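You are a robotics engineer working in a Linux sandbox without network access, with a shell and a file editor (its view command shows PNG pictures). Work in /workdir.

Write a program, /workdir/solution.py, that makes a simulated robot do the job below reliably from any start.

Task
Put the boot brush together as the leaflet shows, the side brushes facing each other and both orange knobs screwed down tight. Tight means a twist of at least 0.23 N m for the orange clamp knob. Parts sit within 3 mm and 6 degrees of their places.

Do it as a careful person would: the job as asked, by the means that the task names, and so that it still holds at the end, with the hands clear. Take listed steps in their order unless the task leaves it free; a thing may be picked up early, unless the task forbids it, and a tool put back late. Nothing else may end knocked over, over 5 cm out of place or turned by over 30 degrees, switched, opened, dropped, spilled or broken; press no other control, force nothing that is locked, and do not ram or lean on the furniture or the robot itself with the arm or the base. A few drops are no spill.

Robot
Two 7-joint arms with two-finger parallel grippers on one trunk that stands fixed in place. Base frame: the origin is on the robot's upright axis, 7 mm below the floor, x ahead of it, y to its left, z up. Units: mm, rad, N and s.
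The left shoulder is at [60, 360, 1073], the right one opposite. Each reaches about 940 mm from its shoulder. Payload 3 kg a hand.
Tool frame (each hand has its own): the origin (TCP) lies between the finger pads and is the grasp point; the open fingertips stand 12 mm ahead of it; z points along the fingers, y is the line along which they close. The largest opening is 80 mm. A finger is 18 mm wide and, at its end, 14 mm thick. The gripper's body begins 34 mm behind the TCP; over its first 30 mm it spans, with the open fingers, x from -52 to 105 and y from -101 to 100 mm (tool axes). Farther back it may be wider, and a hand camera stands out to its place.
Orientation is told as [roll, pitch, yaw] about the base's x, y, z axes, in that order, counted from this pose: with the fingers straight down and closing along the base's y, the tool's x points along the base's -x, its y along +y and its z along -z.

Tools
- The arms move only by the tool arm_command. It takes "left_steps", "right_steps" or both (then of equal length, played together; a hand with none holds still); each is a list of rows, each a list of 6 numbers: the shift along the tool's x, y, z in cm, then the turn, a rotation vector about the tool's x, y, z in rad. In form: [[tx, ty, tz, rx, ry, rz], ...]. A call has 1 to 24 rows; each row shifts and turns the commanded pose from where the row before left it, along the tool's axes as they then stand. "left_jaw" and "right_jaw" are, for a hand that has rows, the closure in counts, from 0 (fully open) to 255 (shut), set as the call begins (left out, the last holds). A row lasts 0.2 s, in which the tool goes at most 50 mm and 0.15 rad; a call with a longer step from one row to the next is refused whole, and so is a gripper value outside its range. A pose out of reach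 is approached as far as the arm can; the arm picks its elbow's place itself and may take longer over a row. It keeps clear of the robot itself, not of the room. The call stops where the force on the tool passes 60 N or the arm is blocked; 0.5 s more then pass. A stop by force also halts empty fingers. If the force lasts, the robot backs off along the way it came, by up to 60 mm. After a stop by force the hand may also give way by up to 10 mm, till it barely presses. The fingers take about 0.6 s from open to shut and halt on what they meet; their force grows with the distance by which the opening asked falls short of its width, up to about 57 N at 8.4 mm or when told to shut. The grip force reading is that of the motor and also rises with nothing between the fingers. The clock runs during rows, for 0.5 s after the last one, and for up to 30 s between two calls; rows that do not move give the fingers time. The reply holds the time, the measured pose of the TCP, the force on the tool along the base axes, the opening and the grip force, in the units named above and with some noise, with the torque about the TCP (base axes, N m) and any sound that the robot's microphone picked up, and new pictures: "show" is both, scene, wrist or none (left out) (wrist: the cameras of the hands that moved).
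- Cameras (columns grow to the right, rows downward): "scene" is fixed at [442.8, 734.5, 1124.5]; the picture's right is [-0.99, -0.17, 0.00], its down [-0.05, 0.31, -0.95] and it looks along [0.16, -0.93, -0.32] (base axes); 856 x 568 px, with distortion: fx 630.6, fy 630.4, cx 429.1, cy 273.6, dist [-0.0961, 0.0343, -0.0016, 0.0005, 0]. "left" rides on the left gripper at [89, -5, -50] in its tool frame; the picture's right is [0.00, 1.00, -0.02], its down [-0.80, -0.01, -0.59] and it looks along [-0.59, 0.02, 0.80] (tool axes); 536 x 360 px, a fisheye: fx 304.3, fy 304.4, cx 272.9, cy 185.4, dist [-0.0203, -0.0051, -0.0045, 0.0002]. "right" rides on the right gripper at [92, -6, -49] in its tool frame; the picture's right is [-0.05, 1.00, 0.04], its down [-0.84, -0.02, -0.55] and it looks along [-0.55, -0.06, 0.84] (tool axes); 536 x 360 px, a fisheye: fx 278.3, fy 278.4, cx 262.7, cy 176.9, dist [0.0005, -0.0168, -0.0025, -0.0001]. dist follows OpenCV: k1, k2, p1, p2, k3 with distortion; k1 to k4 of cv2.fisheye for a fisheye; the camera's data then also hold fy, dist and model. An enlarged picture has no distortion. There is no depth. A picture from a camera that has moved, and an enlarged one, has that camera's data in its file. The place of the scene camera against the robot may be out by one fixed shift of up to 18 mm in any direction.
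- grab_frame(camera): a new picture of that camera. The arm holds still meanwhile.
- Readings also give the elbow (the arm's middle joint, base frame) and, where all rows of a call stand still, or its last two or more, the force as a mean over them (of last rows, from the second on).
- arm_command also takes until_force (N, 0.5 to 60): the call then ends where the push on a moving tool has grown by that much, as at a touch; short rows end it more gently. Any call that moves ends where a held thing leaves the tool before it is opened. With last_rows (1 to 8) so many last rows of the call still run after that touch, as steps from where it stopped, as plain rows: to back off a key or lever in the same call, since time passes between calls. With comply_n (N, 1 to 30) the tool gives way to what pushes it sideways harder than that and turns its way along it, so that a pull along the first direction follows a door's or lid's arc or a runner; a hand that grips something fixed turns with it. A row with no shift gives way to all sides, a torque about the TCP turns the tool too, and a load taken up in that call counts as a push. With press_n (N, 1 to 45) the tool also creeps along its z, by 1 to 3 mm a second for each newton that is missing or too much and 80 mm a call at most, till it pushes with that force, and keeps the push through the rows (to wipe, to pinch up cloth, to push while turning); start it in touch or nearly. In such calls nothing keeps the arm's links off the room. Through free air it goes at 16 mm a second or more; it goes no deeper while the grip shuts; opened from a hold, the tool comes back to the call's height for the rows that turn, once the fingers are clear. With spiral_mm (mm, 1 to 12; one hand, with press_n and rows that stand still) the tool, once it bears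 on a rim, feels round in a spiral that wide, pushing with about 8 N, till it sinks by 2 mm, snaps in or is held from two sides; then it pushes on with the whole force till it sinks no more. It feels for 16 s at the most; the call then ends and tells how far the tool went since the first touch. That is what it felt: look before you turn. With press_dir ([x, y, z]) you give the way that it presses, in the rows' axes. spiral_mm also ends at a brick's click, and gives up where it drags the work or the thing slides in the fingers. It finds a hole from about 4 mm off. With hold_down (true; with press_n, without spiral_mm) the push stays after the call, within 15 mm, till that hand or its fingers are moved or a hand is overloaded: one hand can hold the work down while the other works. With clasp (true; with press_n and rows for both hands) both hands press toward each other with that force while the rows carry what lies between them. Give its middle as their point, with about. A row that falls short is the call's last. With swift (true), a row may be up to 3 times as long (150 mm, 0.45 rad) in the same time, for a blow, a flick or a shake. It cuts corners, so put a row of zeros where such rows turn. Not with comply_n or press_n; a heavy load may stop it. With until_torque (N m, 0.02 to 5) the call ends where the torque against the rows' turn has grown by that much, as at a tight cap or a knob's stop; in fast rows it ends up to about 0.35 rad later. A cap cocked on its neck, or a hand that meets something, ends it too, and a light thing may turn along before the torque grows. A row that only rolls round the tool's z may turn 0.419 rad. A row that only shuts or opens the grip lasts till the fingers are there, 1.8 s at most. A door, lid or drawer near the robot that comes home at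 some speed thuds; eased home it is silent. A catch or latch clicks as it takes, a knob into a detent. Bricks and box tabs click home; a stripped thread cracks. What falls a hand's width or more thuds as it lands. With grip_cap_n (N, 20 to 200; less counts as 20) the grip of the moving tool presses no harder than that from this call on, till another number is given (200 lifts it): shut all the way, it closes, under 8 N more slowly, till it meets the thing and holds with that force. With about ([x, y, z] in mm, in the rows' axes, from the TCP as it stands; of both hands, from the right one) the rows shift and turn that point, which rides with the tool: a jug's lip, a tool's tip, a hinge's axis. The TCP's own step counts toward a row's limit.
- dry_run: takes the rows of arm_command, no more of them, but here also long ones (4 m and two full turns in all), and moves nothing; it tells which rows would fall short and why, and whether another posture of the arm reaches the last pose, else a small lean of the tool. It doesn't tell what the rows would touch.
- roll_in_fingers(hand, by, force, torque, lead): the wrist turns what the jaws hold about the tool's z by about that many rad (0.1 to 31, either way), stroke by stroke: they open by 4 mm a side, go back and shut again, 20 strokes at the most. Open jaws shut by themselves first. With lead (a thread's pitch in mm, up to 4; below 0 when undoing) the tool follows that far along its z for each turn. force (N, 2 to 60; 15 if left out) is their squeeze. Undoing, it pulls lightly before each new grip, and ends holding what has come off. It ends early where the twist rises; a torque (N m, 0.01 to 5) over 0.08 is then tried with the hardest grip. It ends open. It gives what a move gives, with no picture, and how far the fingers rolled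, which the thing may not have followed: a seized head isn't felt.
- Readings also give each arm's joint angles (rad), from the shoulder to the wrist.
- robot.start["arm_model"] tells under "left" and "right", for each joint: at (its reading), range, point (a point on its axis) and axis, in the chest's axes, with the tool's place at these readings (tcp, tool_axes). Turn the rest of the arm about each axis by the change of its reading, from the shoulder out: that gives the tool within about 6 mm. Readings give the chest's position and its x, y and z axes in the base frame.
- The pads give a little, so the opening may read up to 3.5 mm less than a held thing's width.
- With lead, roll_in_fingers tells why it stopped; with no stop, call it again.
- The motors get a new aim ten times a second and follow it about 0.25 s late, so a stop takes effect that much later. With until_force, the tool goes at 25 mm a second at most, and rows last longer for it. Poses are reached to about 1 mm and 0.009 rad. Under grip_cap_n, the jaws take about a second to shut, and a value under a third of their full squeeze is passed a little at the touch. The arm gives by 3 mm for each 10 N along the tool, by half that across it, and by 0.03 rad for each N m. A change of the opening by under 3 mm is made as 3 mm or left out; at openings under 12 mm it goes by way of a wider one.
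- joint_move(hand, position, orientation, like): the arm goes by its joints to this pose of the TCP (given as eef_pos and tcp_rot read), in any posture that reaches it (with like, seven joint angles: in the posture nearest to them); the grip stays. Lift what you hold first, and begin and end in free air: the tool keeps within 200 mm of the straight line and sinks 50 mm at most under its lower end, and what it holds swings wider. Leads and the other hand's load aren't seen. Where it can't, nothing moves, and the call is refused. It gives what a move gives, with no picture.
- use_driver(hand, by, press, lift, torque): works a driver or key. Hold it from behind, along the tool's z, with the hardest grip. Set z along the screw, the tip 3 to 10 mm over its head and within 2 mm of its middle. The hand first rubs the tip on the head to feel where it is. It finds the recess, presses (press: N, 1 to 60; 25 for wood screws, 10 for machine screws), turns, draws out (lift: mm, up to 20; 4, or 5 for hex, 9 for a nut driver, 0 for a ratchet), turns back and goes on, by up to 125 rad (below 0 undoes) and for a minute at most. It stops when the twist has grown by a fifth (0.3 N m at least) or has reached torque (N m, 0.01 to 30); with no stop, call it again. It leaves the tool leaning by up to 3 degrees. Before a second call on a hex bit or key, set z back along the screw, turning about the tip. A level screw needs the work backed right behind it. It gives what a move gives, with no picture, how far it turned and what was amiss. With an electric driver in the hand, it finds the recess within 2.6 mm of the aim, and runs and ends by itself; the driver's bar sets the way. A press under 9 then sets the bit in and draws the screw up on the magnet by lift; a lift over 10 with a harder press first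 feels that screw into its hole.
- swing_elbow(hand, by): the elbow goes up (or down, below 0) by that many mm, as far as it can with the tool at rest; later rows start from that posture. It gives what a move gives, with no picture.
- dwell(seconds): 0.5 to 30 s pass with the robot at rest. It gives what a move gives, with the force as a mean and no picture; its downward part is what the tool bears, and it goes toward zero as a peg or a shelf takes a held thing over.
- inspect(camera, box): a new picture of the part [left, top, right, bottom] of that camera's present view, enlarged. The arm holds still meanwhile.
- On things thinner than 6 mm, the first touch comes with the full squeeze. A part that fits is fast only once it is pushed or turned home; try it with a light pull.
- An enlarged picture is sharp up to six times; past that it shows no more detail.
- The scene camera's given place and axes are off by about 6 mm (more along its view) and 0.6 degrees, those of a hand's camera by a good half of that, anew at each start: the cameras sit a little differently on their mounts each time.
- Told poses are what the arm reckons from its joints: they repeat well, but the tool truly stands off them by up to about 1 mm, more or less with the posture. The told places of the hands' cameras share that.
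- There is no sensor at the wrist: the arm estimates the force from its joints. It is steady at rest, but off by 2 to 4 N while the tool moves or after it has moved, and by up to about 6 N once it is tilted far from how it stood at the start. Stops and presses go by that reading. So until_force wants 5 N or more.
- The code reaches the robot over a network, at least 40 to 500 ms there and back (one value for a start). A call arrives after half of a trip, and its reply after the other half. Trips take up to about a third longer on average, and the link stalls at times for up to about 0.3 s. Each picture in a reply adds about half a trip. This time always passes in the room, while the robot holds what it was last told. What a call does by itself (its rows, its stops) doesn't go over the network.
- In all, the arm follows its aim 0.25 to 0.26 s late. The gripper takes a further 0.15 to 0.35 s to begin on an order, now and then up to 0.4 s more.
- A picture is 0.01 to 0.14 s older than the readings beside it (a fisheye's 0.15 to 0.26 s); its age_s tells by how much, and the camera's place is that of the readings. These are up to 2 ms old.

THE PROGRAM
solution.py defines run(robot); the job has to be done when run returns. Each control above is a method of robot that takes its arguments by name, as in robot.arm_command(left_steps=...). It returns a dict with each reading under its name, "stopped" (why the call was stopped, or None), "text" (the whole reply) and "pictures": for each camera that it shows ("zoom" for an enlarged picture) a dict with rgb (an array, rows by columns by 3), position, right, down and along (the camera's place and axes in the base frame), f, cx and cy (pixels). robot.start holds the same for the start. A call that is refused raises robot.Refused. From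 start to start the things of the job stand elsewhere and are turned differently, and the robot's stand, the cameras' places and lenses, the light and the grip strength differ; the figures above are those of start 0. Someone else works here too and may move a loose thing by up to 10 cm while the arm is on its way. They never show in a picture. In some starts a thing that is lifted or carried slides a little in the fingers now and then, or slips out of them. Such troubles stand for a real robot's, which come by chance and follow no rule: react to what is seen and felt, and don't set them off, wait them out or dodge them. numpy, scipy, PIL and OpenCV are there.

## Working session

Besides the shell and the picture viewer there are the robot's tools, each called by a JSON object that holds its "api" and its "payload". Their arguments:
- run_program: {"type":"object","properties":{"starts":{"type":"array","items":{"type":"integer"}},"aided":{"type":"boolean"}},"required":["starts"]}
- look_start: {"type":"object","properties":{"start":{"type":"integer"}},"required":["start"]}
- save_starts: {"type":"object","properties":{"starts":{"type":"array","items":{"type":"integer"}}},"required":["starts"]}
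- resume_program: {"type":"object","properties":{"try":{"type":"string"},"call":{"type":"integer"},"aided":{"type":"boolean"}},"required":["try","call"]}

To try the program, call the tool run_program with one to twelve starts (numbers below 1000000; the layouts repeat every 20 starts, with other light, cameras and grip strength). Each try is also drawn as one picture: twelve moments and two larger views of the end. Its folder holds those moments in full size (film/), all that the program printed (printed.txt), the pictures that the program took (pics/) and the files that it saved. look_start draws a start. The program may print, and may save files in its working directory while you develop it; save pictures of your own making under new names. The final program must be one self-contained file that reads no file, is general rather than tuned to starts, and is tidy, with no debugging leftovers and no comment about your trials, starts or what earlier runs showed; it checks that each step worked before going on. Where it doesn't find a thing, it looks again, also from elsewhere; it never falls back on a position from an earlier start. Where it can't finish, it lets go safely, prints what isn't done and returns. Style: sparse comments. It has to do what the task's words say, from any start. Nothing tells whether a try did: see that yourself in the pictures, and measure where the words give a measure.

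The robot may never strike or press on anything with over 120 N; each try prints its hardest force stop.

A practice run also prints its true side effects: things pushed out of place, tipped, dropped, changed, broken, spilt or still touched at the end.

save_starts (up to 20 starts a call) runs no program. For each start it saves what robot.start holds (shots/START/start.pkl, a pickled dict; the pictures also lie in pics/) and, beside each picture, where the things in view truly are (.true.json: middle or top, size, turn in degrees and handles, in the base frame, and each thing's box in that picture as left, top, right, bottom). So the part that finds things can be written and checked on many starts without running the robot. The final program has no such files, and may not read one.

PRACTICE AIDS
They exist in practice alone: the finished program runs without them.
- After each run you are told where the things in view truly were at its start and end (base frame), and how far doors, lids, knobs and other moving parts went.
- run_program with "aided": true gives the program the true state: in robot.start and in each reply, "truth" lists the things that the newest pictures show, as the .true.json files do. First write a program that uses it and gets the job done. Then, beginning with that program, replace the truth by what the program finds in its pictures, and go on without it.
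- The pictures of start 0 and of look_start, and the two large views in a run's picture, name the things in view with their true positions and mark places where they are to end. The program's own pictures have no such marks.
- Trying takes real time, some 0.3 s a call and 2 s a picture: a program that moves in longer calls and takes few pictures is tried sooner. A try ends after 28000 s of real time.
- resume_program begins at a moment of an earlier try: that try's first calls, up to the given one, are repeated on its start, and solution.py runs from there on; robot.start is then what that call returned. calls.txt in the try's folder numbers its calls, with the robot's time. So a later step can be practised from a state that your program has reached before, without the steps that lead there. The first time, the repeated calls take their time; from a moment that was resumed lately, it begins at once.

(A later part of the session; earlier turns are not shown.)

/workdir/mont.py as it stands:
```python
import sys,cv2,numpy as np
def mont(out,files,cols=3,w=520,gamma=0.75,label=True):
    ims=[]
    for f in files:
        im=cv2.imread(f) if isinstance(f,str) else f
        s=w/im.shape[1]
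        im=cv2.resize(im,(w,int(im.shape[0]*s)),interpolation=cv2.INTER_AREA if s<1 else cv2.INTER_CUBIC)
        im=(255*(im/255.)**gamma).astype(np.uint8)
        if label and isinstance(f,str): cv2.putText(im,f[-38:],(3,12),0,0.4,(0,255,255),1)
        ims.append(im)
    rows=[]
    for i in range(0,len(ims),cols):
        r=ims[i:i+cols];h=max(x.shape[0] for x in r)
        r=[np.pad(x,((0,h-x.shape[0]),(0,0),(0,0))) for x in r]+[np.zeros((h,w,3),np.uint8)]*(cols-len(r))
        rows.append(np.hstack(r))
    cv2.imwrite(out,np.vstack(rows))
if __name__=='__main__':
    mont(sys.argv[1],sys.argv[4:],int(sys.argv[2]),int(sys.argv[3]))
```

```bash
cd /workdir; ls runs/006_start3/film runs/007_start3/pics | tr '\n' ' '; python3 mont.py tmp/a.png 3 500 $(ls runs/007_start3/pics/*zoom.png | tail -3); sed -n 4,8p runs/006_start3/printed.txt
```

```text
runs/006_start3/film: 00_0s.png 01_13s.png 02_24s.png 03_48s.png 04_61s.png 05_72s.png 06_81s.png 07_95s.png 08_106s.png 09_119s.png 10_136s.png 11_149s.png  runs/007_start3/pics: 096_zoom.json 096_zoom.png 097_scene.json 097_scene.png 100_zoom.json 100_zoom.png 101_scene.json 101_scene.png 104_zoom.json 104_zoom.png 105_scene.json 105_scene.png 108_zoom.json 108_zoom.png 109_scene.json 109_scene.png   settle t 26.9 [643.6 -74.6 797.2] [0.002, 0.005, 1.539] err [0.1 0.9 0.5] F [-0.2  0.7  1.8] T [-0.12, -0.17, -0.11] w 0.0 32.3 []
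  settle t 28.1 [643.4 -75.3 797.3] [0.0, 0.005, 1.539] err [-0.   0.5  0.5] F [0.2 0.9 1. ] T [-0.09, -0.14, -0.04] w 0.0 32.6 []
  settle t 29.3 [643.3 -75.3 797.1] [0.002, 0.005, 1.539] err [-0.3  0.3  0.4] F [0.3 0.6 1.2] T [-0.07, -0.14, -0.07] w 0.0 32.8 []
  settle t 30.5 [643.3 -75.3 797.2] [0.002, 0.005, 1.539] err [-0.4  0.   0.5] F [0.2 0.7 1.1] T [-0.07, -0.15, -0.05] w 0.0 32.8 []
above t 30.5 [643.3 -75.3 797.2] [0.002, 0.005, 1.539] err [-0.4  0.   0.5] F [0.2 0.7 1.1] T [-0.07, -0.15, -0.05] w 0.0 32.8 []
```

View /workdir/tmp/a.png

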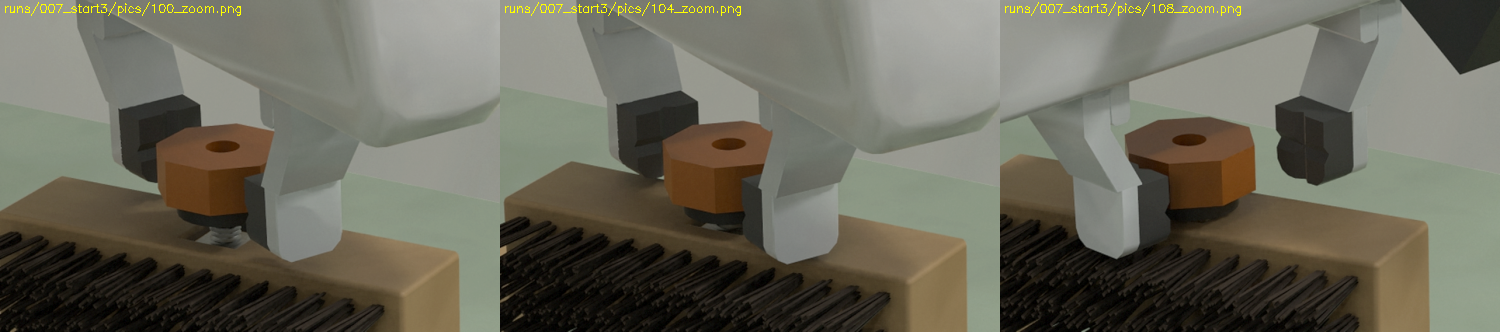

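```bash
cd /workdir; mkdir -p src
cat > src/a_base.py <<'E'
"""Assembles the boot brush: tread brushes, risers, side brushes, then the two clamp knobs."""
import itertools

import cv2
import numpy as np
from scipy import ndimage
from scipy.optimize import least_squares, minimize
from scipy.spatial.transform import Rotation

UP = np.array([0.0, 0.0, 1.0])
DOWN = np.diag([-1.0, 1.0, -1.0])
FINGERTIP = 12.0


class Failed(Exception):
    """A step did not work; it may be tried again."""


# ---------------------------------------------------------------- geometry

def norm(v):
    return float(np.linalg.norm(v))


def unit(v):
    return v / (np.linalg.norm(v, axis=-1, keepdims=True) + 1e-12)


def wrap(angle, period=2 * np.pi):
    return (angle + period / 2) % period - period / 2


def rot(vector):
    return cv2.Rodrigues(np.asarray(vector, float))[0]


def rotvec(matrix):
    return Rotation.from_matrix(matrix[:3, :3]).as_rotvec()


def frame(position=(0, 0, 0), axes=np.eye(3)):
    pose = np.eye(4)
    pose[:3, :3], pose[:3, 3] = axes, position
    return pose


def flat(x, y, z, yaw=0.0):
    return frame((x, y, z), rot(UP * yaw))


def inverse(pose):
    return frame(-pose[:3, :3].T @ pose[:3, 3], pose[:3, :3].T)


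def apply(pose, points):
    return np.asarray(points, float) @ pose[:3, :3].T + pose[:3, 3]


def raised(pose, height):
    return frame(UP * height) @ pose


def at_height(pose, z):
    return raised(pose, z - pose[2, 3])


def nudge(step):
    return frame(step[:3], rot(step[3:6]))


def yaw_of(pose):
    return np.arctan2(pose[1, 0], pose[0, 0])


def tilt_of(pose):
    return np.arccos(np.clip(pose[2, 2], -1, 1))


def tool_pose(position, yaw=0.0, pitch=0.0, roll=0.0):
    return frame(position, Rotation.from_euler("xyz", [roll, pitch, yaw]).as_matrix() @ DOWN)


def lean_and_yaw(pose):
    """Splits a tool's orientation into its lean from straight down and its turn about itself."""
    axis = np.cross(-UP, pose[:3, 2])
    lean = unit(axis) * np.arctan2(norm(axis), -pose[2, 2])
    return lean, yaw_of(rot(-lean) @ pose[:3, :3] @ DOWN)


E
cat > e5.py <<'E'
class Arm:
    def __init__(self, robot, side):
        self.robot, self.side = robot, side
        self.sign = 1 if side == "left" else -1
        self.shoulder = np.array([60.0, 360.0 * self.sign, 1073.0])
        self.read(robot.start)
        self.aim = self.pose
    def read(self, reply):
        self.reply = reply
        self.pose = tool_pose(reply[self.side + "_eef_pos"], *reply[self.side + "_tcp_rot"][::-1])
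        return reply
    def heading(self, p):
        return np.arctan2(p[1] - self.shoulder[1], p[0] - self.shoulder[0])
    def mid_yaw(self, p):
        return self.heading(p) - self.sign * np.pi / 4
    def coordinates(self, pose):
        lean, yaw = lean_and_yaw(pose)
        mid = self.mid_yaw(pose[:3, 3])
        return np.r_[pose[:3, 3], lean, mid + wrap(yaw - mid)]
    def rows(self, goal, step=45):
        a, b = self.coordinates(self.aim), self.coordinates(goal)
        d = b - a
        n = int(max(norm(d[:3]) / step, np.hypot(norm(d[3:6]), d[6]) / 0.125)) + 1
        P = [frame(c[:3], rot(c[3:6]) @ rot(UP * c[6]) @ DOWN) for c in np.linspace(a, b, n + 1)]
        S = [inverse(p) @ q for p, q in zip(P, P[1:])]
        return [[*map(float, s[:3, 3] / 10), *map(float, rotvec(s))] for s in S]
    def go(self, goal, step=45, **k):
        rows = self.rows(goal, step)
        for i in range(0, len(rows), 24):
            r = self.read(self.robot.arm_command(**{self.side + "_steps": rows[i:i + 24]}, **k))
            if r['stopped']:
                self.aim = self.pose
                return r
        self.aim = goal
        return r
def run(robot):
    L, R = Arm(robot, 'left'), Arm(robot, 'right')
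    b = [t for t in robot.start['truth'] if 'base' in t['name']][0]; c = np.array(b['centre']); z0 = b['foot_top_z'][0]
    for x, y in ((690, 150), (560, 260)):
        for a in (L, R) if x < 600 else (R, L):
            a.go(tool_pose([x, y if a is L else -y - 50, 1070], 0, 0.5 if x < 600 else 0.4))
        robot.dwell(seconds=0.5)
        for a in (L, R):
            robot.grab_frame(camera=a.side); print(a.side, a.pose[:3, 3], a.reply[a.side + '_joint angles'])
    L.go(tool_pose([400, 400, 1080]))
    for a in (R, L):
        for dy, h, pitch in ((0, 190, 0.3), (1.4, 165, 0), (-1.4, 165, 0)):
            yaw = a.heading(c) + dy
            p = np.array([c[0], c[1], z0 + h]) - (0 if pitch else 40) * rot(UP * yaw)[:, 0]
            d = (p - a.shoulder) * [1, 1, 0]
            p -= unit(d) * max(0, norm(d) - (710 if pitch else 775))
            a.go(tool_pose(p, yaw, pitch))
            robot.grab_frame(camera=a.side)
            print(a.side, np.round(a.pose[:3, 3] - a.aim[:3, 3], 1), a.reply[a.side + '_joint angles'], a.reply[a.side + '_elbow'])
        if norm((c - a.shoulder)[:2]) < 790:
            T = tool_pose([c[0], c[1], z0 + 160], a.heading(c) + wrap(np.radians(b['yaw']) + np.pi / 4 - a.heading(c) + .7, np.pi / 2))
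            a.go(T, **{a.side + '_jaw': 255}); a.go(at_height(T, z0 + 33))
            a.go(at_height(T, z0 + 15), 1, until_force=6); print('touch', a.side, a.pose[2, 3], z0, b['size'])
            a.go(T, **{a.side + '_jaw': 0})
        a.go(tool_pose([400, 400 * a.sign, 1080]))
    r = robot.dry_run(left_steps=[[-30, 0, 0, 0, 0, 0], [0, 0, 0, 0, 0, -3], [-30, 0, 0, 0, 0, 0]]); print({k: v for k, v in r.items() if k != 'truth'})
E
cat src/a_base.py e5.py > solution.py
```

```text
(no output)
```

{"api": "run_program", "payload": {"starts": [0,5,9,15], "aided": true}}

```text
start 0: the program ran to its end; ended at 67 s after 34 calls; force stops 1, the hardest at 175 N; side effects: none; picture: runs/008_start0/film.png
truly, at the start (base frame, mm): boot brush base middle [710.0, 14.0, 794.0], turned -10.0 degrees; flat tread brush middle [418.0, -134.0, 766.0], turned 88.0 degrees; black riser middle [612.0, -140.0, 768.0], turned -179.0 degrees; dark side brush middle [492.0, 99.0, 762.0], turned 97.0 degrees; flat tread brush middle [483.0, -203.0, 766.0], turned 76.0 degrees; black riser middle [747.0, -145.0, 768.0], turned -32.0 degrees; dark side brush middle [692.0, -247.0, 762.0], turned -1.0 degrees; orange clamp knob middle [497.0, 247.0, 755.0], turned -51.0 degrees; orange clamp knob middle [481.0, -33.0, 755.0], turned -58.0 degrees; silver stud middle [587.0, 364.0, 769.0], turned -84.0 degrees; red heel stud middle [582.0, 409.0, 772.0], turned -84.0 degrees; long stud block middle [580.0, 431.0, 756.0], turned -84.0 degrees; silver stud middle [578.0, 453.0, 769.0], turned -84.0 degrees
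truly, at the end (base frame, mm): boot brush base middle [711.0, 14.0, 794.0], turned -10.0 degrees; flat tread brush middle [418.0, -134.0, 766.0], turned 88.0 degrees; black riser middle [612.0, -140.0, 768.0], turned -179.0 degrees; dark side brush middle [492.0, 99.0, 762.0], turned 97.0 degrees; flat tread brush middle [483.0, -203.0, 766.0], turned 76.0 degrees; black riser middle [747.0, -145.0, 768.0], turned -32.0 degrees; dark side brush middle [692.0, -247.0, 762.0], turned -1.0 degrees; orange clamp knob middle [497.0, 247.0, 755.0], turned -51.0 degrees; orange clamp knob middle [481.0, -33.0, 755.0], turned -58.0 degrees; red heel stud middle [582.0, 409.0, 772.0], turned -84.0 degrees; silver stud middle [587.0, 364.0, 769.0], turned -84.0 degrees; long stud block middle [580.0, 431.0, 756.0], turned -84.0 degrees
left [ 689.9  149.7 1071.5] [0.22, 0.712, 0.113, 0.981, 0.047, 1.831, 0.323]
right [ 689.2 -201.4 1069.5] [0.122, 0.634, 0.15, 1.119, 0.009, 1.78, 0.264]
left [ 561.1  258.4 1069.9] [0.096, 0.204, 0.077, 1.765, 0.068, 1.662, 0.168]
right [ 559.9 -310.4 1070.3] [-0.016, 0.182, 0.105, 1.794, 0.026, 1.663, 0.089]
right [ 0.1 -0.5 -0.3] [0.382, 0.901, 0.246, 1.016, -0.178, 1.545, 0.073] [329.1, -230.0, 1206.0]
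right [ 0.4 -0.6  0. ] [0.15, 0.845, 0.459, 1.29, -0.382, 1.094, -1.271] [337.0, -281.1, 1228.1]
right [ 1.1 -0.8 -0.4] [0.583, 0.789, -0.014, 1.299, 0.014, 1.056, 1.45] [295.7, -206.0, 1237.2]
touch right 789.1 747.0 [228.0, 125.0, 94.0]
left [1.1 0.2 1.9] [0.368, 0.897, 0.211, 1.011, -0.15, 1.545, 0.066] [330.9, 236.9, 1206.9]
left [ 0.1 -0.5  0.9] [0.552, 0.737, -0.01, 1.388, 0.01, 1.021, 1.447] [292.9, 218.1, 1252.0]
left [-0.3 -1.3  0.2] [0.113, 0.787, 0.442, 1.382, -0.36, 1.049, -1.272] [330.9, 294.0, 1242.9]
touch left 786.7 747.0 [228.0, 125.0, 94.0]
{'stopped': None, 'text': 'left hand would fall short: row 2, 3 (row 2: joint 7 at its end (1 is at the shoulder); short by 0.0 mm and 0.192 rad; another posture of the arm reaches the last pose)', 'left hand would fall short': 'row 2, 3 (row 2: joint 7 at its end (1 is at the shoulder); short by 0.0 mm and 0.192 rad; another posture of the arm reaches the last pose)', 'pictures': {}}

start 5: the program ran to its end; ended at 59 s after 34 calls; force stops 1, the hardest at 250 N; side effects: none; picture: runs/008_start5/film.png
truly, at the start (base frame, mm): boot brush base middle [576.0, -19.0, 794.0], turned -86.0 degrees; flat tread brush middle [472.0, 220.0, 767.0], turned 71.0 degrees; black riser middle [453.0, 86.0, 768.0], turned -123.0 degrees; dark side brush middle [656.0, 214.0, 763.0], turned 20.0 degrees; flat tread brush middle [402.0, -39.0, 767.0], turned 37.0 degrees; black riser middle [689.0, 8.0, 768.0], turned 37.0 degrees; dark side brush middle [693.0, -190.0, 763.0], turned -177.0 degrees; orange clamp knob middle [681.0, 319.0, 756.0], turned -14.0 degrees; orange clamp knob middle [562.0, -208.0, 756.0], turned -171.0 degrees; boot brush leaflet middle [856.0, 13.0, 891.0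], turned -86.0 degrees; silver stud middle [358.0, 376.0, 770.0], turned -120.0 degrees
truly, at the end (base frame, mm): boot brush base middle [578.0, -21.0, 794.0], turned -86.0 degrees; flat tread brush middle [472.0, 220.0, 767.0], turned 71.0 degrees; black riser middle [453.0, 86.0, 768.0], turned -123.0 degrees; dark side brush middle [656.0, 214.0, 763.0], turned 20.0 degrees; flat tread brush middle [402.0, -39.0, 767.0], turned 37.0 degrees; black riser middle [689.0, 8.0, 768.0], turned 37.0 degrees; dark side brush middle [693.0, -190.0, 763.0], turned -177.0 degrees; orange clamp knob middle [681.0, 319.0, 756.0], turned -14.0 degrees; orange clamp knob middle [562.0, -208.0, 756.0], turned -171.0 degrees; red heel stud middle [381.0, 414.0, 773.0], turned -120.0 degrees; silver stud middle [358.0, 376.0, 770.0], turned -120.0 degrees; long stud block middle [392.0, 434.0, 757.0], turned -120.0 degrees
truly, parts that move: light switch rocker turns from -7 (shut) to 7 (open) degrees: 7 at the start, 7 to 7 on the way, 7 at the end
left [ 689.9  150.5 1071.8] [0.236, 0.71, 0.08, 0.981, 0.068, 1.834, 0.309]
right [ 690.5 -199.3 1070. ] [0.145, 0.646, 0.119, 1.096, 0.03, 1.794, 0.253]
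left [ 559.8  260.4 1070. ] [0.126, 0.201, 0.042, 1.77, 0.073, 1.665, 0.161]
right [ 560.3 -309.1 1069.1] [0.021, 0.187, 0.07, 1.789, 0.03, 1.667, 0.086]
right [ 1.1 -0.8  0.4] [0.353, 0.546, 0.276, 1.621, -0.136, 1.299, 0.087] [270.1, -259.1, 1302.0]
right [-0.1  0.4  0.3] [0.065, 0.436, 0.483, 1.963, -0.276, 0.806, -1.279] [256.9, -309.0, 1329.2]
right [0.6 0.5 0.5] [0.585, 0.389, 0.066, 1.972, -0.037, 0.78, 1.494] [220.1, -247.0, 1333.9]
touch right 806.7 748.0 [224.0, 123.0, 92.0]
left [-1.2 -0.9  1. ] [0.414, 0.613, 0.281, 1.513, -0.154, 1.342, 0.094] [277.0, 240.0, 1286.1]
left [-1.  -1.1  0.9] [0.63, 0.443, 0.073, 1.883, -0.045, 0.813, 1.492] [226.0, 230.9, 1323.2]
left [-0.5 -1.4  0.7] [0.112, 0.501, 0.504, 1.871, -0.316, 0.846, -1.265] [269.0, 295.9, 1316.0]
touch left 805.6 748.0 [224.0, 123.0, 92.0]
{'stopped': None, 'text': 'left hand would fall short: row 2, 3 (row 2: joint 7 at its end (1 is at the shoulder); short by 0.0 mm and 0.192 rad; another posture of the arm reaches the last pose)', 'left hand would fall short': 'row 2, 3 (row 2: joint 7 at its end (1 is at the shoulder); short by 0.0 mm and 0.192 rad; another posture of the arm reaches the last pose)', 'pictures': {}}

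start 9: the program ran to its end; ended at 56 s after 34 calls; force stops 1, the hardest at 147 N; side effects: none; picture: runs/008_start9/film.png
truly, at the start (base frame, mm): boot brush base middle [680.0, 35.0, 788.0], turned -133.0 degrees; flat tread brush middle [740.0, -208.0, 760.0], turned 18.0 degrees; black riser middle [479.0, 163.0, 762.0], turned 17.0 degrees; dark side brush middle [494.0, -72.0, 756.0], turned -24.0 degrees; flat tread brush middle [717.0, 228.0, 760.0], turned -31.0 degrees; black riser middle [536.0, -240.0, 762.0], turned 58.0 degrees; dark side brush middle [588.0, 349.0, 756.0], turned 116.0 degrees; orange clamp knob middle [403.0, -40.0, 749.0], turned -21.0 degrees; orange clamp knob middle [410.0, -142.0, 749.0], turned 68.0 degrees; red heel stud middle [447.0, 486.0, 766.0], turned -139.0 degrees; silver stud middle [413.0, 456.0, 763.0], turned -139.0 degrees; silver stud middle [481.0, 515.0, 763.0], turned -139.0 degrees; long stud block middle [464.0, 501.0, 750.0], turned -139.0 degrees; silver stud middle [515.0, 545.0, 763.0], turned -139.0 degrees
truly, at the end (base frame, mm): boot brush base middle [684.0, 33.0, 788.0], turned -133.0 degrees; flat tread brush middle [740.0, -208.0, 760.0], turned 18.0 degrees; black riser middle [479.0, 163.0, 762.0], turned 17.0 degrees; dark side brush middle [494.0, -72.0, 756.0], turned -24.0 degrees; flat tread brush middle [717.0, 228.0, 760.0], turned -31.0 degrees; black riser middle [536.0, -240.0, 762.0], turned 58.0 degrees; dark side brush middle [588.0, 349.0, 756.0], turned 116.0 degrees; orange clamp knob middle [403.0, -40.0, 749.0], turned -21.0 degrees; orange clamp knob middle [410.0, -142.0, 749.0], turned 68.0 degrees; silver stud middle [413.0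, 456.0, 763.0], turned -139.0 degrees; red heel stud middle [447.0, 486.0, 766.0], turned -139.0 degrees; silver stud middle [481.0, 515.0, 763.0], turned -139.0 degrees; long stud block middle [464.0, 501.0, 750.0], turned -139.0 degrees; silver stud middle [515.0, 545.0, 763.0], turned -139.0 degrees
truly, parts that move: light switch rocker turns from -7 (shut) to 7 (open) degrees: 7 at the start, 7 to 7 on the way, 7 at the end
left [ 690.   150.1 1070.1] [0.201, 0.716, 0.147, 0.981, 0.03, 1.833, 0.333]
right [ 689.5 -200.3 1071.7] [0.182, 0.634, 0.059, 1.107, 0.054, 1.787, 0.234]
left [ 560.4  259.1 1069.8] [0.063, 0.206, 0.112, 1.765, 0.065, 1.669, 0.168]
right [ 559.8 -310.4 1069.9] [0.073, 0.183, 0.009, 1.792, 0.038, 1.665, 0.08]
right [ 0.6 -0.6 -0.5] [0.461, 0.909, 0.188, 1.009, -0.138, 1.541, 0.063] [321.1, -213.2, 1203.2]
right [-0.  -0.2  0.1] [0.206, 0.784, 0.415, 1.396, -0.342, 1.03, -1.279] [323.9, -271.1, 1243.0]
right [-0.2 -0.3  0.1] [0.667, 0.737, -0.059, 1.407, 0.045, 0.997, 1.435] [278.0, -195.0, 1251.9]
touch right 783.4 741.0 [230.0, 127.0, 95.0]
left [-0.1 -1.8  0. ] [0.342, 0.862, 0.237, 1.098, -0.171, 1.504, 0.079] [329.0, 243.9, 1218.0]
left [-1.3 -0.9 -0.4] [0.527, 0.621, 0.017, 1.607, -0.007, 0.909, 1.457] [276.0, 232.9, 1281.9]
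left [-1.3 -1.9 -0.4] [0.042, 0.684, 0.473, 1.592, -0.363, 0.956, -1.257] [315.0, 312.0, 1272.0]
touch left 801.6 741.0 [230.0, 127.0, 95.0]
{'stopped': None, 'text': 'left hand would fall short: row 2, 3 (row 2: joint 7 at its end (1 is at the shoulder); short by 0.0 mm and 0.209 rad; another posture of the arm reaches the last pose)', 'left hand would fall short': 'row 2, 3 (row 2: joint 7 at its end (1 is at the shoulder); short by 0.0 mm and 0.209 rad; another posture of the arm reaches the last pose)', 'pictures': {}}

start 15: the program ran to its end; ended at 52 s after 30 calls; force stops 1, the hardest at 148 N; side effects: none; picture: runs/008_start15/film.png
truly, at the start (base frame, mm): boot brush base middle [768.0, -138.0, 791.0], turned 100.0 degrees; flat tread brush middle [570.0, 12.0, 762.0], turned -87.0 degrees; black riser middle [861.0, 49.0, 764.0], turned 0.0 degrees; dark side brush middle [721.0, 60.0, 758.0], turned -147.0 degrees; flat tread brush middle [565.0, -190.0, 762.0], turned 2.0 degrees; black riser middle [487.0, -309.0, 764.0], turned -96.0 degrees; dark side brush middle [761.0, -355.0, 758.0], turned 150.0 degrees; orange clamp knob middle [623.0, 131.0, 751.0], turned 147.0 degrees; orange clamp knob middle [502.0, -386.0, 751.0], turned -163.0 degrees; silver stud middle [588.0, 205.0, 765.0], turned -129.0 degrees; red heel stud middle [616.0, 239.0, 767.0], turned -129.0 degrees; silver stud middle [645.0, 274.0, 765.0], turned -129.0 degrees; long stud block middle [630.0, 257.0, 751.0], turned -129.0 degrees
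truly, at the end (base frame, mm): boot brush base middle [769.0, -138.0, 791.0], turned 100.0 degrees; flat tread brush middle [570.0, 12.0, 762.0], turned -87.0 degrees; black riser middle [861.0, 49.0, 764.0], turned 0.0 degrees; dark side brush middle [721.0, 60.0, 758.0], turned -147.0 degrees; flat tread brush middle [565.0, -190.0, 762.0], turned 2.0 degrees; black riser middle [487.0, -309.0, 764.0], turned -96.0 degrees; dark side brush middle [761.0, -355.0, 758.0], turned 150.0 degrees; orange clamp knob middle [623.0, 131.0, 751.0], turned 147.0 degrees; orange clamp knob middle [502.0, -386.0, 751.0], turned -163.0 degrees; red heel stud middle [616.0, 239.0, 767.0], turned -129.0 degrees; silver stud middle [588.0, 205.0, 765.0], turned -129.0 degrees; silver stud middle [645.0, 274.0, 765.0], turned -129.0 degrees; silver stud middle [673.0, 309.0, 765.0], turned -129.0 degrees; long stud block middle [630.0, 257.0, 751.0], turned -129.0 degrees; short stud block middle [674.0, 497.0, 751.0], turned -86.0 degrees
left [ 689.5  150.9 1069.7] [0.267, 0.7, 0.028, 1.004, 0.098, 1.82, 0.298]
right [ 690.1 -199.7 1070. ] [0.119, 0.646, 0.159, 1.1, 0.01, 1.791, 0.262]
left [ 559.3  259.7 1069.8] [0.178, 0.197, -0.014, 1.775, 0.08, 1.66, 0.15]
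right [ 560.5 -308.3 1069.8] [-0.017, 0.187, 0.112, 1.789, 0.026, 1.667, 0.091]
right [0.3 1.4 0.9] [0.208, 0.908, 0.173, 1.004, -0.124, 1.543, 0.058] [350.1, -284.1, 1204.0]
right [0.1 0.6 0.7] [-0.033, 0.805, 0.393, 1.347, -0.319, 1.054, -1.292] [341.0, -338.1, 1237.1]
right [0.3 0.6 0.9] [0.421, 0.764, -0.087, 1.354, 0.073, 1.025, 1.421] [317.0, -253.1, 1243.9]
touch right 805.4 742.0 [237.0, 130.0, 98.0]
left [-2.8 -0.2 -1.1] [0.496, 0.899, 0.208, 1.03, -0.154, 1.534, 0.066] [313.8, 202.8, 1207.0]
left [-2.4 -0.4 -2.5] [0.667, 0.93, -0.012, 1.068, 0.014, 1.15, 1.44] [298.0, 173.0, 1195.9]
left [-3.2 -1.2 -2.7] [0.333, 0.972, 0.407, 1.059, -0.365, 1.18, -1.304] [335.9, 229.9, 1188.8]
{'stopped': None, 'text': 'left hand would fall short: row 2, 3 (row 2: joint 7 at its end (1 is at the shoulder); short by 0.0 mm and 0.192 rad; another posture of the arm reaches the last pose)', 'left hand would fall short': 'row 2, 3 (row 2: joint 7 at its end (1 is at the shoulder); short by 0.0 mm and 0.192 rad; another posture of the arm reaches the last pose)', 'pictures': {}}
```

```bash
cd /workdir; ls -ld --time-style=full-iso runs/*; cat runs/*_start0/printed.txt | tail -14 | cut -c1-900
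```

```text
drwxr-xr-x 4 agent agent 4096 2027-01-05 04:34:08.476160400 +0000 runs/002_start0
drwxr-xr-x 4 agent agent 4096 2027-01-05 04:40:32.156176583 +0000 runs/004_start3
drwxr-xr-x 4 agent agent 4096 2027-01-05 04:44:49.640187443 +0000 runs/005_start3
drwxr-xr-x 4 agent agent 4096 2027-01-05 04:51:41.496204814 +0000 runs/006_start3
drwxr-xr-x 4 agent agent 4096 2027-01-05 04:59:31.804224651 +0000 runs/007_start3
drwxr-xr-x 4 agent agent 4096 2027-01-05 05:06:03.144241157 +0000 runs/008_start0
drwxr-xr-x 4 agent agent 4096 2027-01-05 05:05:55.992240856 +0000 runs/008_start15
drwxr-xr-x 4 agent agent 4096 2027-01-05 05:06:01.496241088 +0000 runs/008_start5
drwxr-xr-x 4 agent agent 4096 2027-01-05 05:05:58.460240960 +0000 runs/008_start9
11.00 times; it has an f, cx and cy of its own {'position': array([ 442.8,  734.5, 1124.5]), 'right': array([-0.9855, -0.17  ,  0.    ]), 'down': array([-0.0538,  0.3119, -0.9486]), 'along': array([ 0.1612, -0.9348, -0.3165]), 'f': 6937.0, 'cx': 139.2, 'cy': -1902.1, 'age_s': 0.114}
left [ 689.9  149.7 1071.5] [0.22, 0.712, 0.113, 0.981, 0.047, 1.831, 0.323]
right [ 689.2 -201.4 1069.5] [0.122, 0.634, 0.15, 1.119, 0.009, 1.78, 0.264]
left [ 561.1  258.4 1069.9] [0.096, 0.204, 0.077, 1.765, 0.068, 1.662, 0.168]
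right [ 559.9 -310.4 1070.3] [-0.016, 0.182, 0.105, 1.794, 0.026, 1.663, 0.089]
right [ 0.1 -0.5 -0.3] [0.382, 0.901, 0.246, 1.016, -0.178, 1.545, 0.073] [329.1, -230.0, 1206.0]
right [ 0.4 -0.6  0. ] [0.15, 0.845, 0.459, 1.29, -0.382, 1.094, -1.271] [337.0, -281.1, 1228.1]
right [ 1.1 -0.8 -0.4] [0.583, 0.789, -0.014, 1.299, 0.014, 1.056, 1.45] [295.7, -206.0, 1237.2]
touch right 789.1 747.0 [228.0, 125.0, 94.0]
left [1.1 0.2 1.9] [0.368, 0.897, 0.211, 1.011, -0.15, 1.545, 0.066] [330.9, 236.9, 1206.9]
left [ 0.1 -0.5  0.9] [0.552, 0.737, -0.01, 1.388, 0.01, 1.021, 1.447] [292.9, 218.1, 1252.0]
left [-0.3 -1.3  0.2] [0.113, 0.787, 0.442, 1.382, -0.36, 1.049, -1.272] [330.9, 294.0, 1242.9]
touch left 786.7 747.0 [228.0, 125.0, 94.0]
{'stopped': None, 'text': 'left hand would fall short: row 2, 3 (row 2: joint 7 at its end (1 is at the shoulder); short by 0.0 mm and 0.192 rad; another posture of the arm reaches the last pose)', 'left hand would fall short': 'row 2, 3 (row 2: joint 7 at its end (1 is at the shoulder); short by 0.0 mm and 0.192 rad; another posture of the arm reaches the last pose)', 'pictures': {}}
```

```bash
cd /workdir; f(){ ls runs/008_start$1/pics/*png | tail -n +4 | head -$2; }; python3 mont.py tmp/a.png 4 480 $(f 0 4) $(f 5 4) $(f 9 4) $(f 15 8)
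```

```text
(no output)
```

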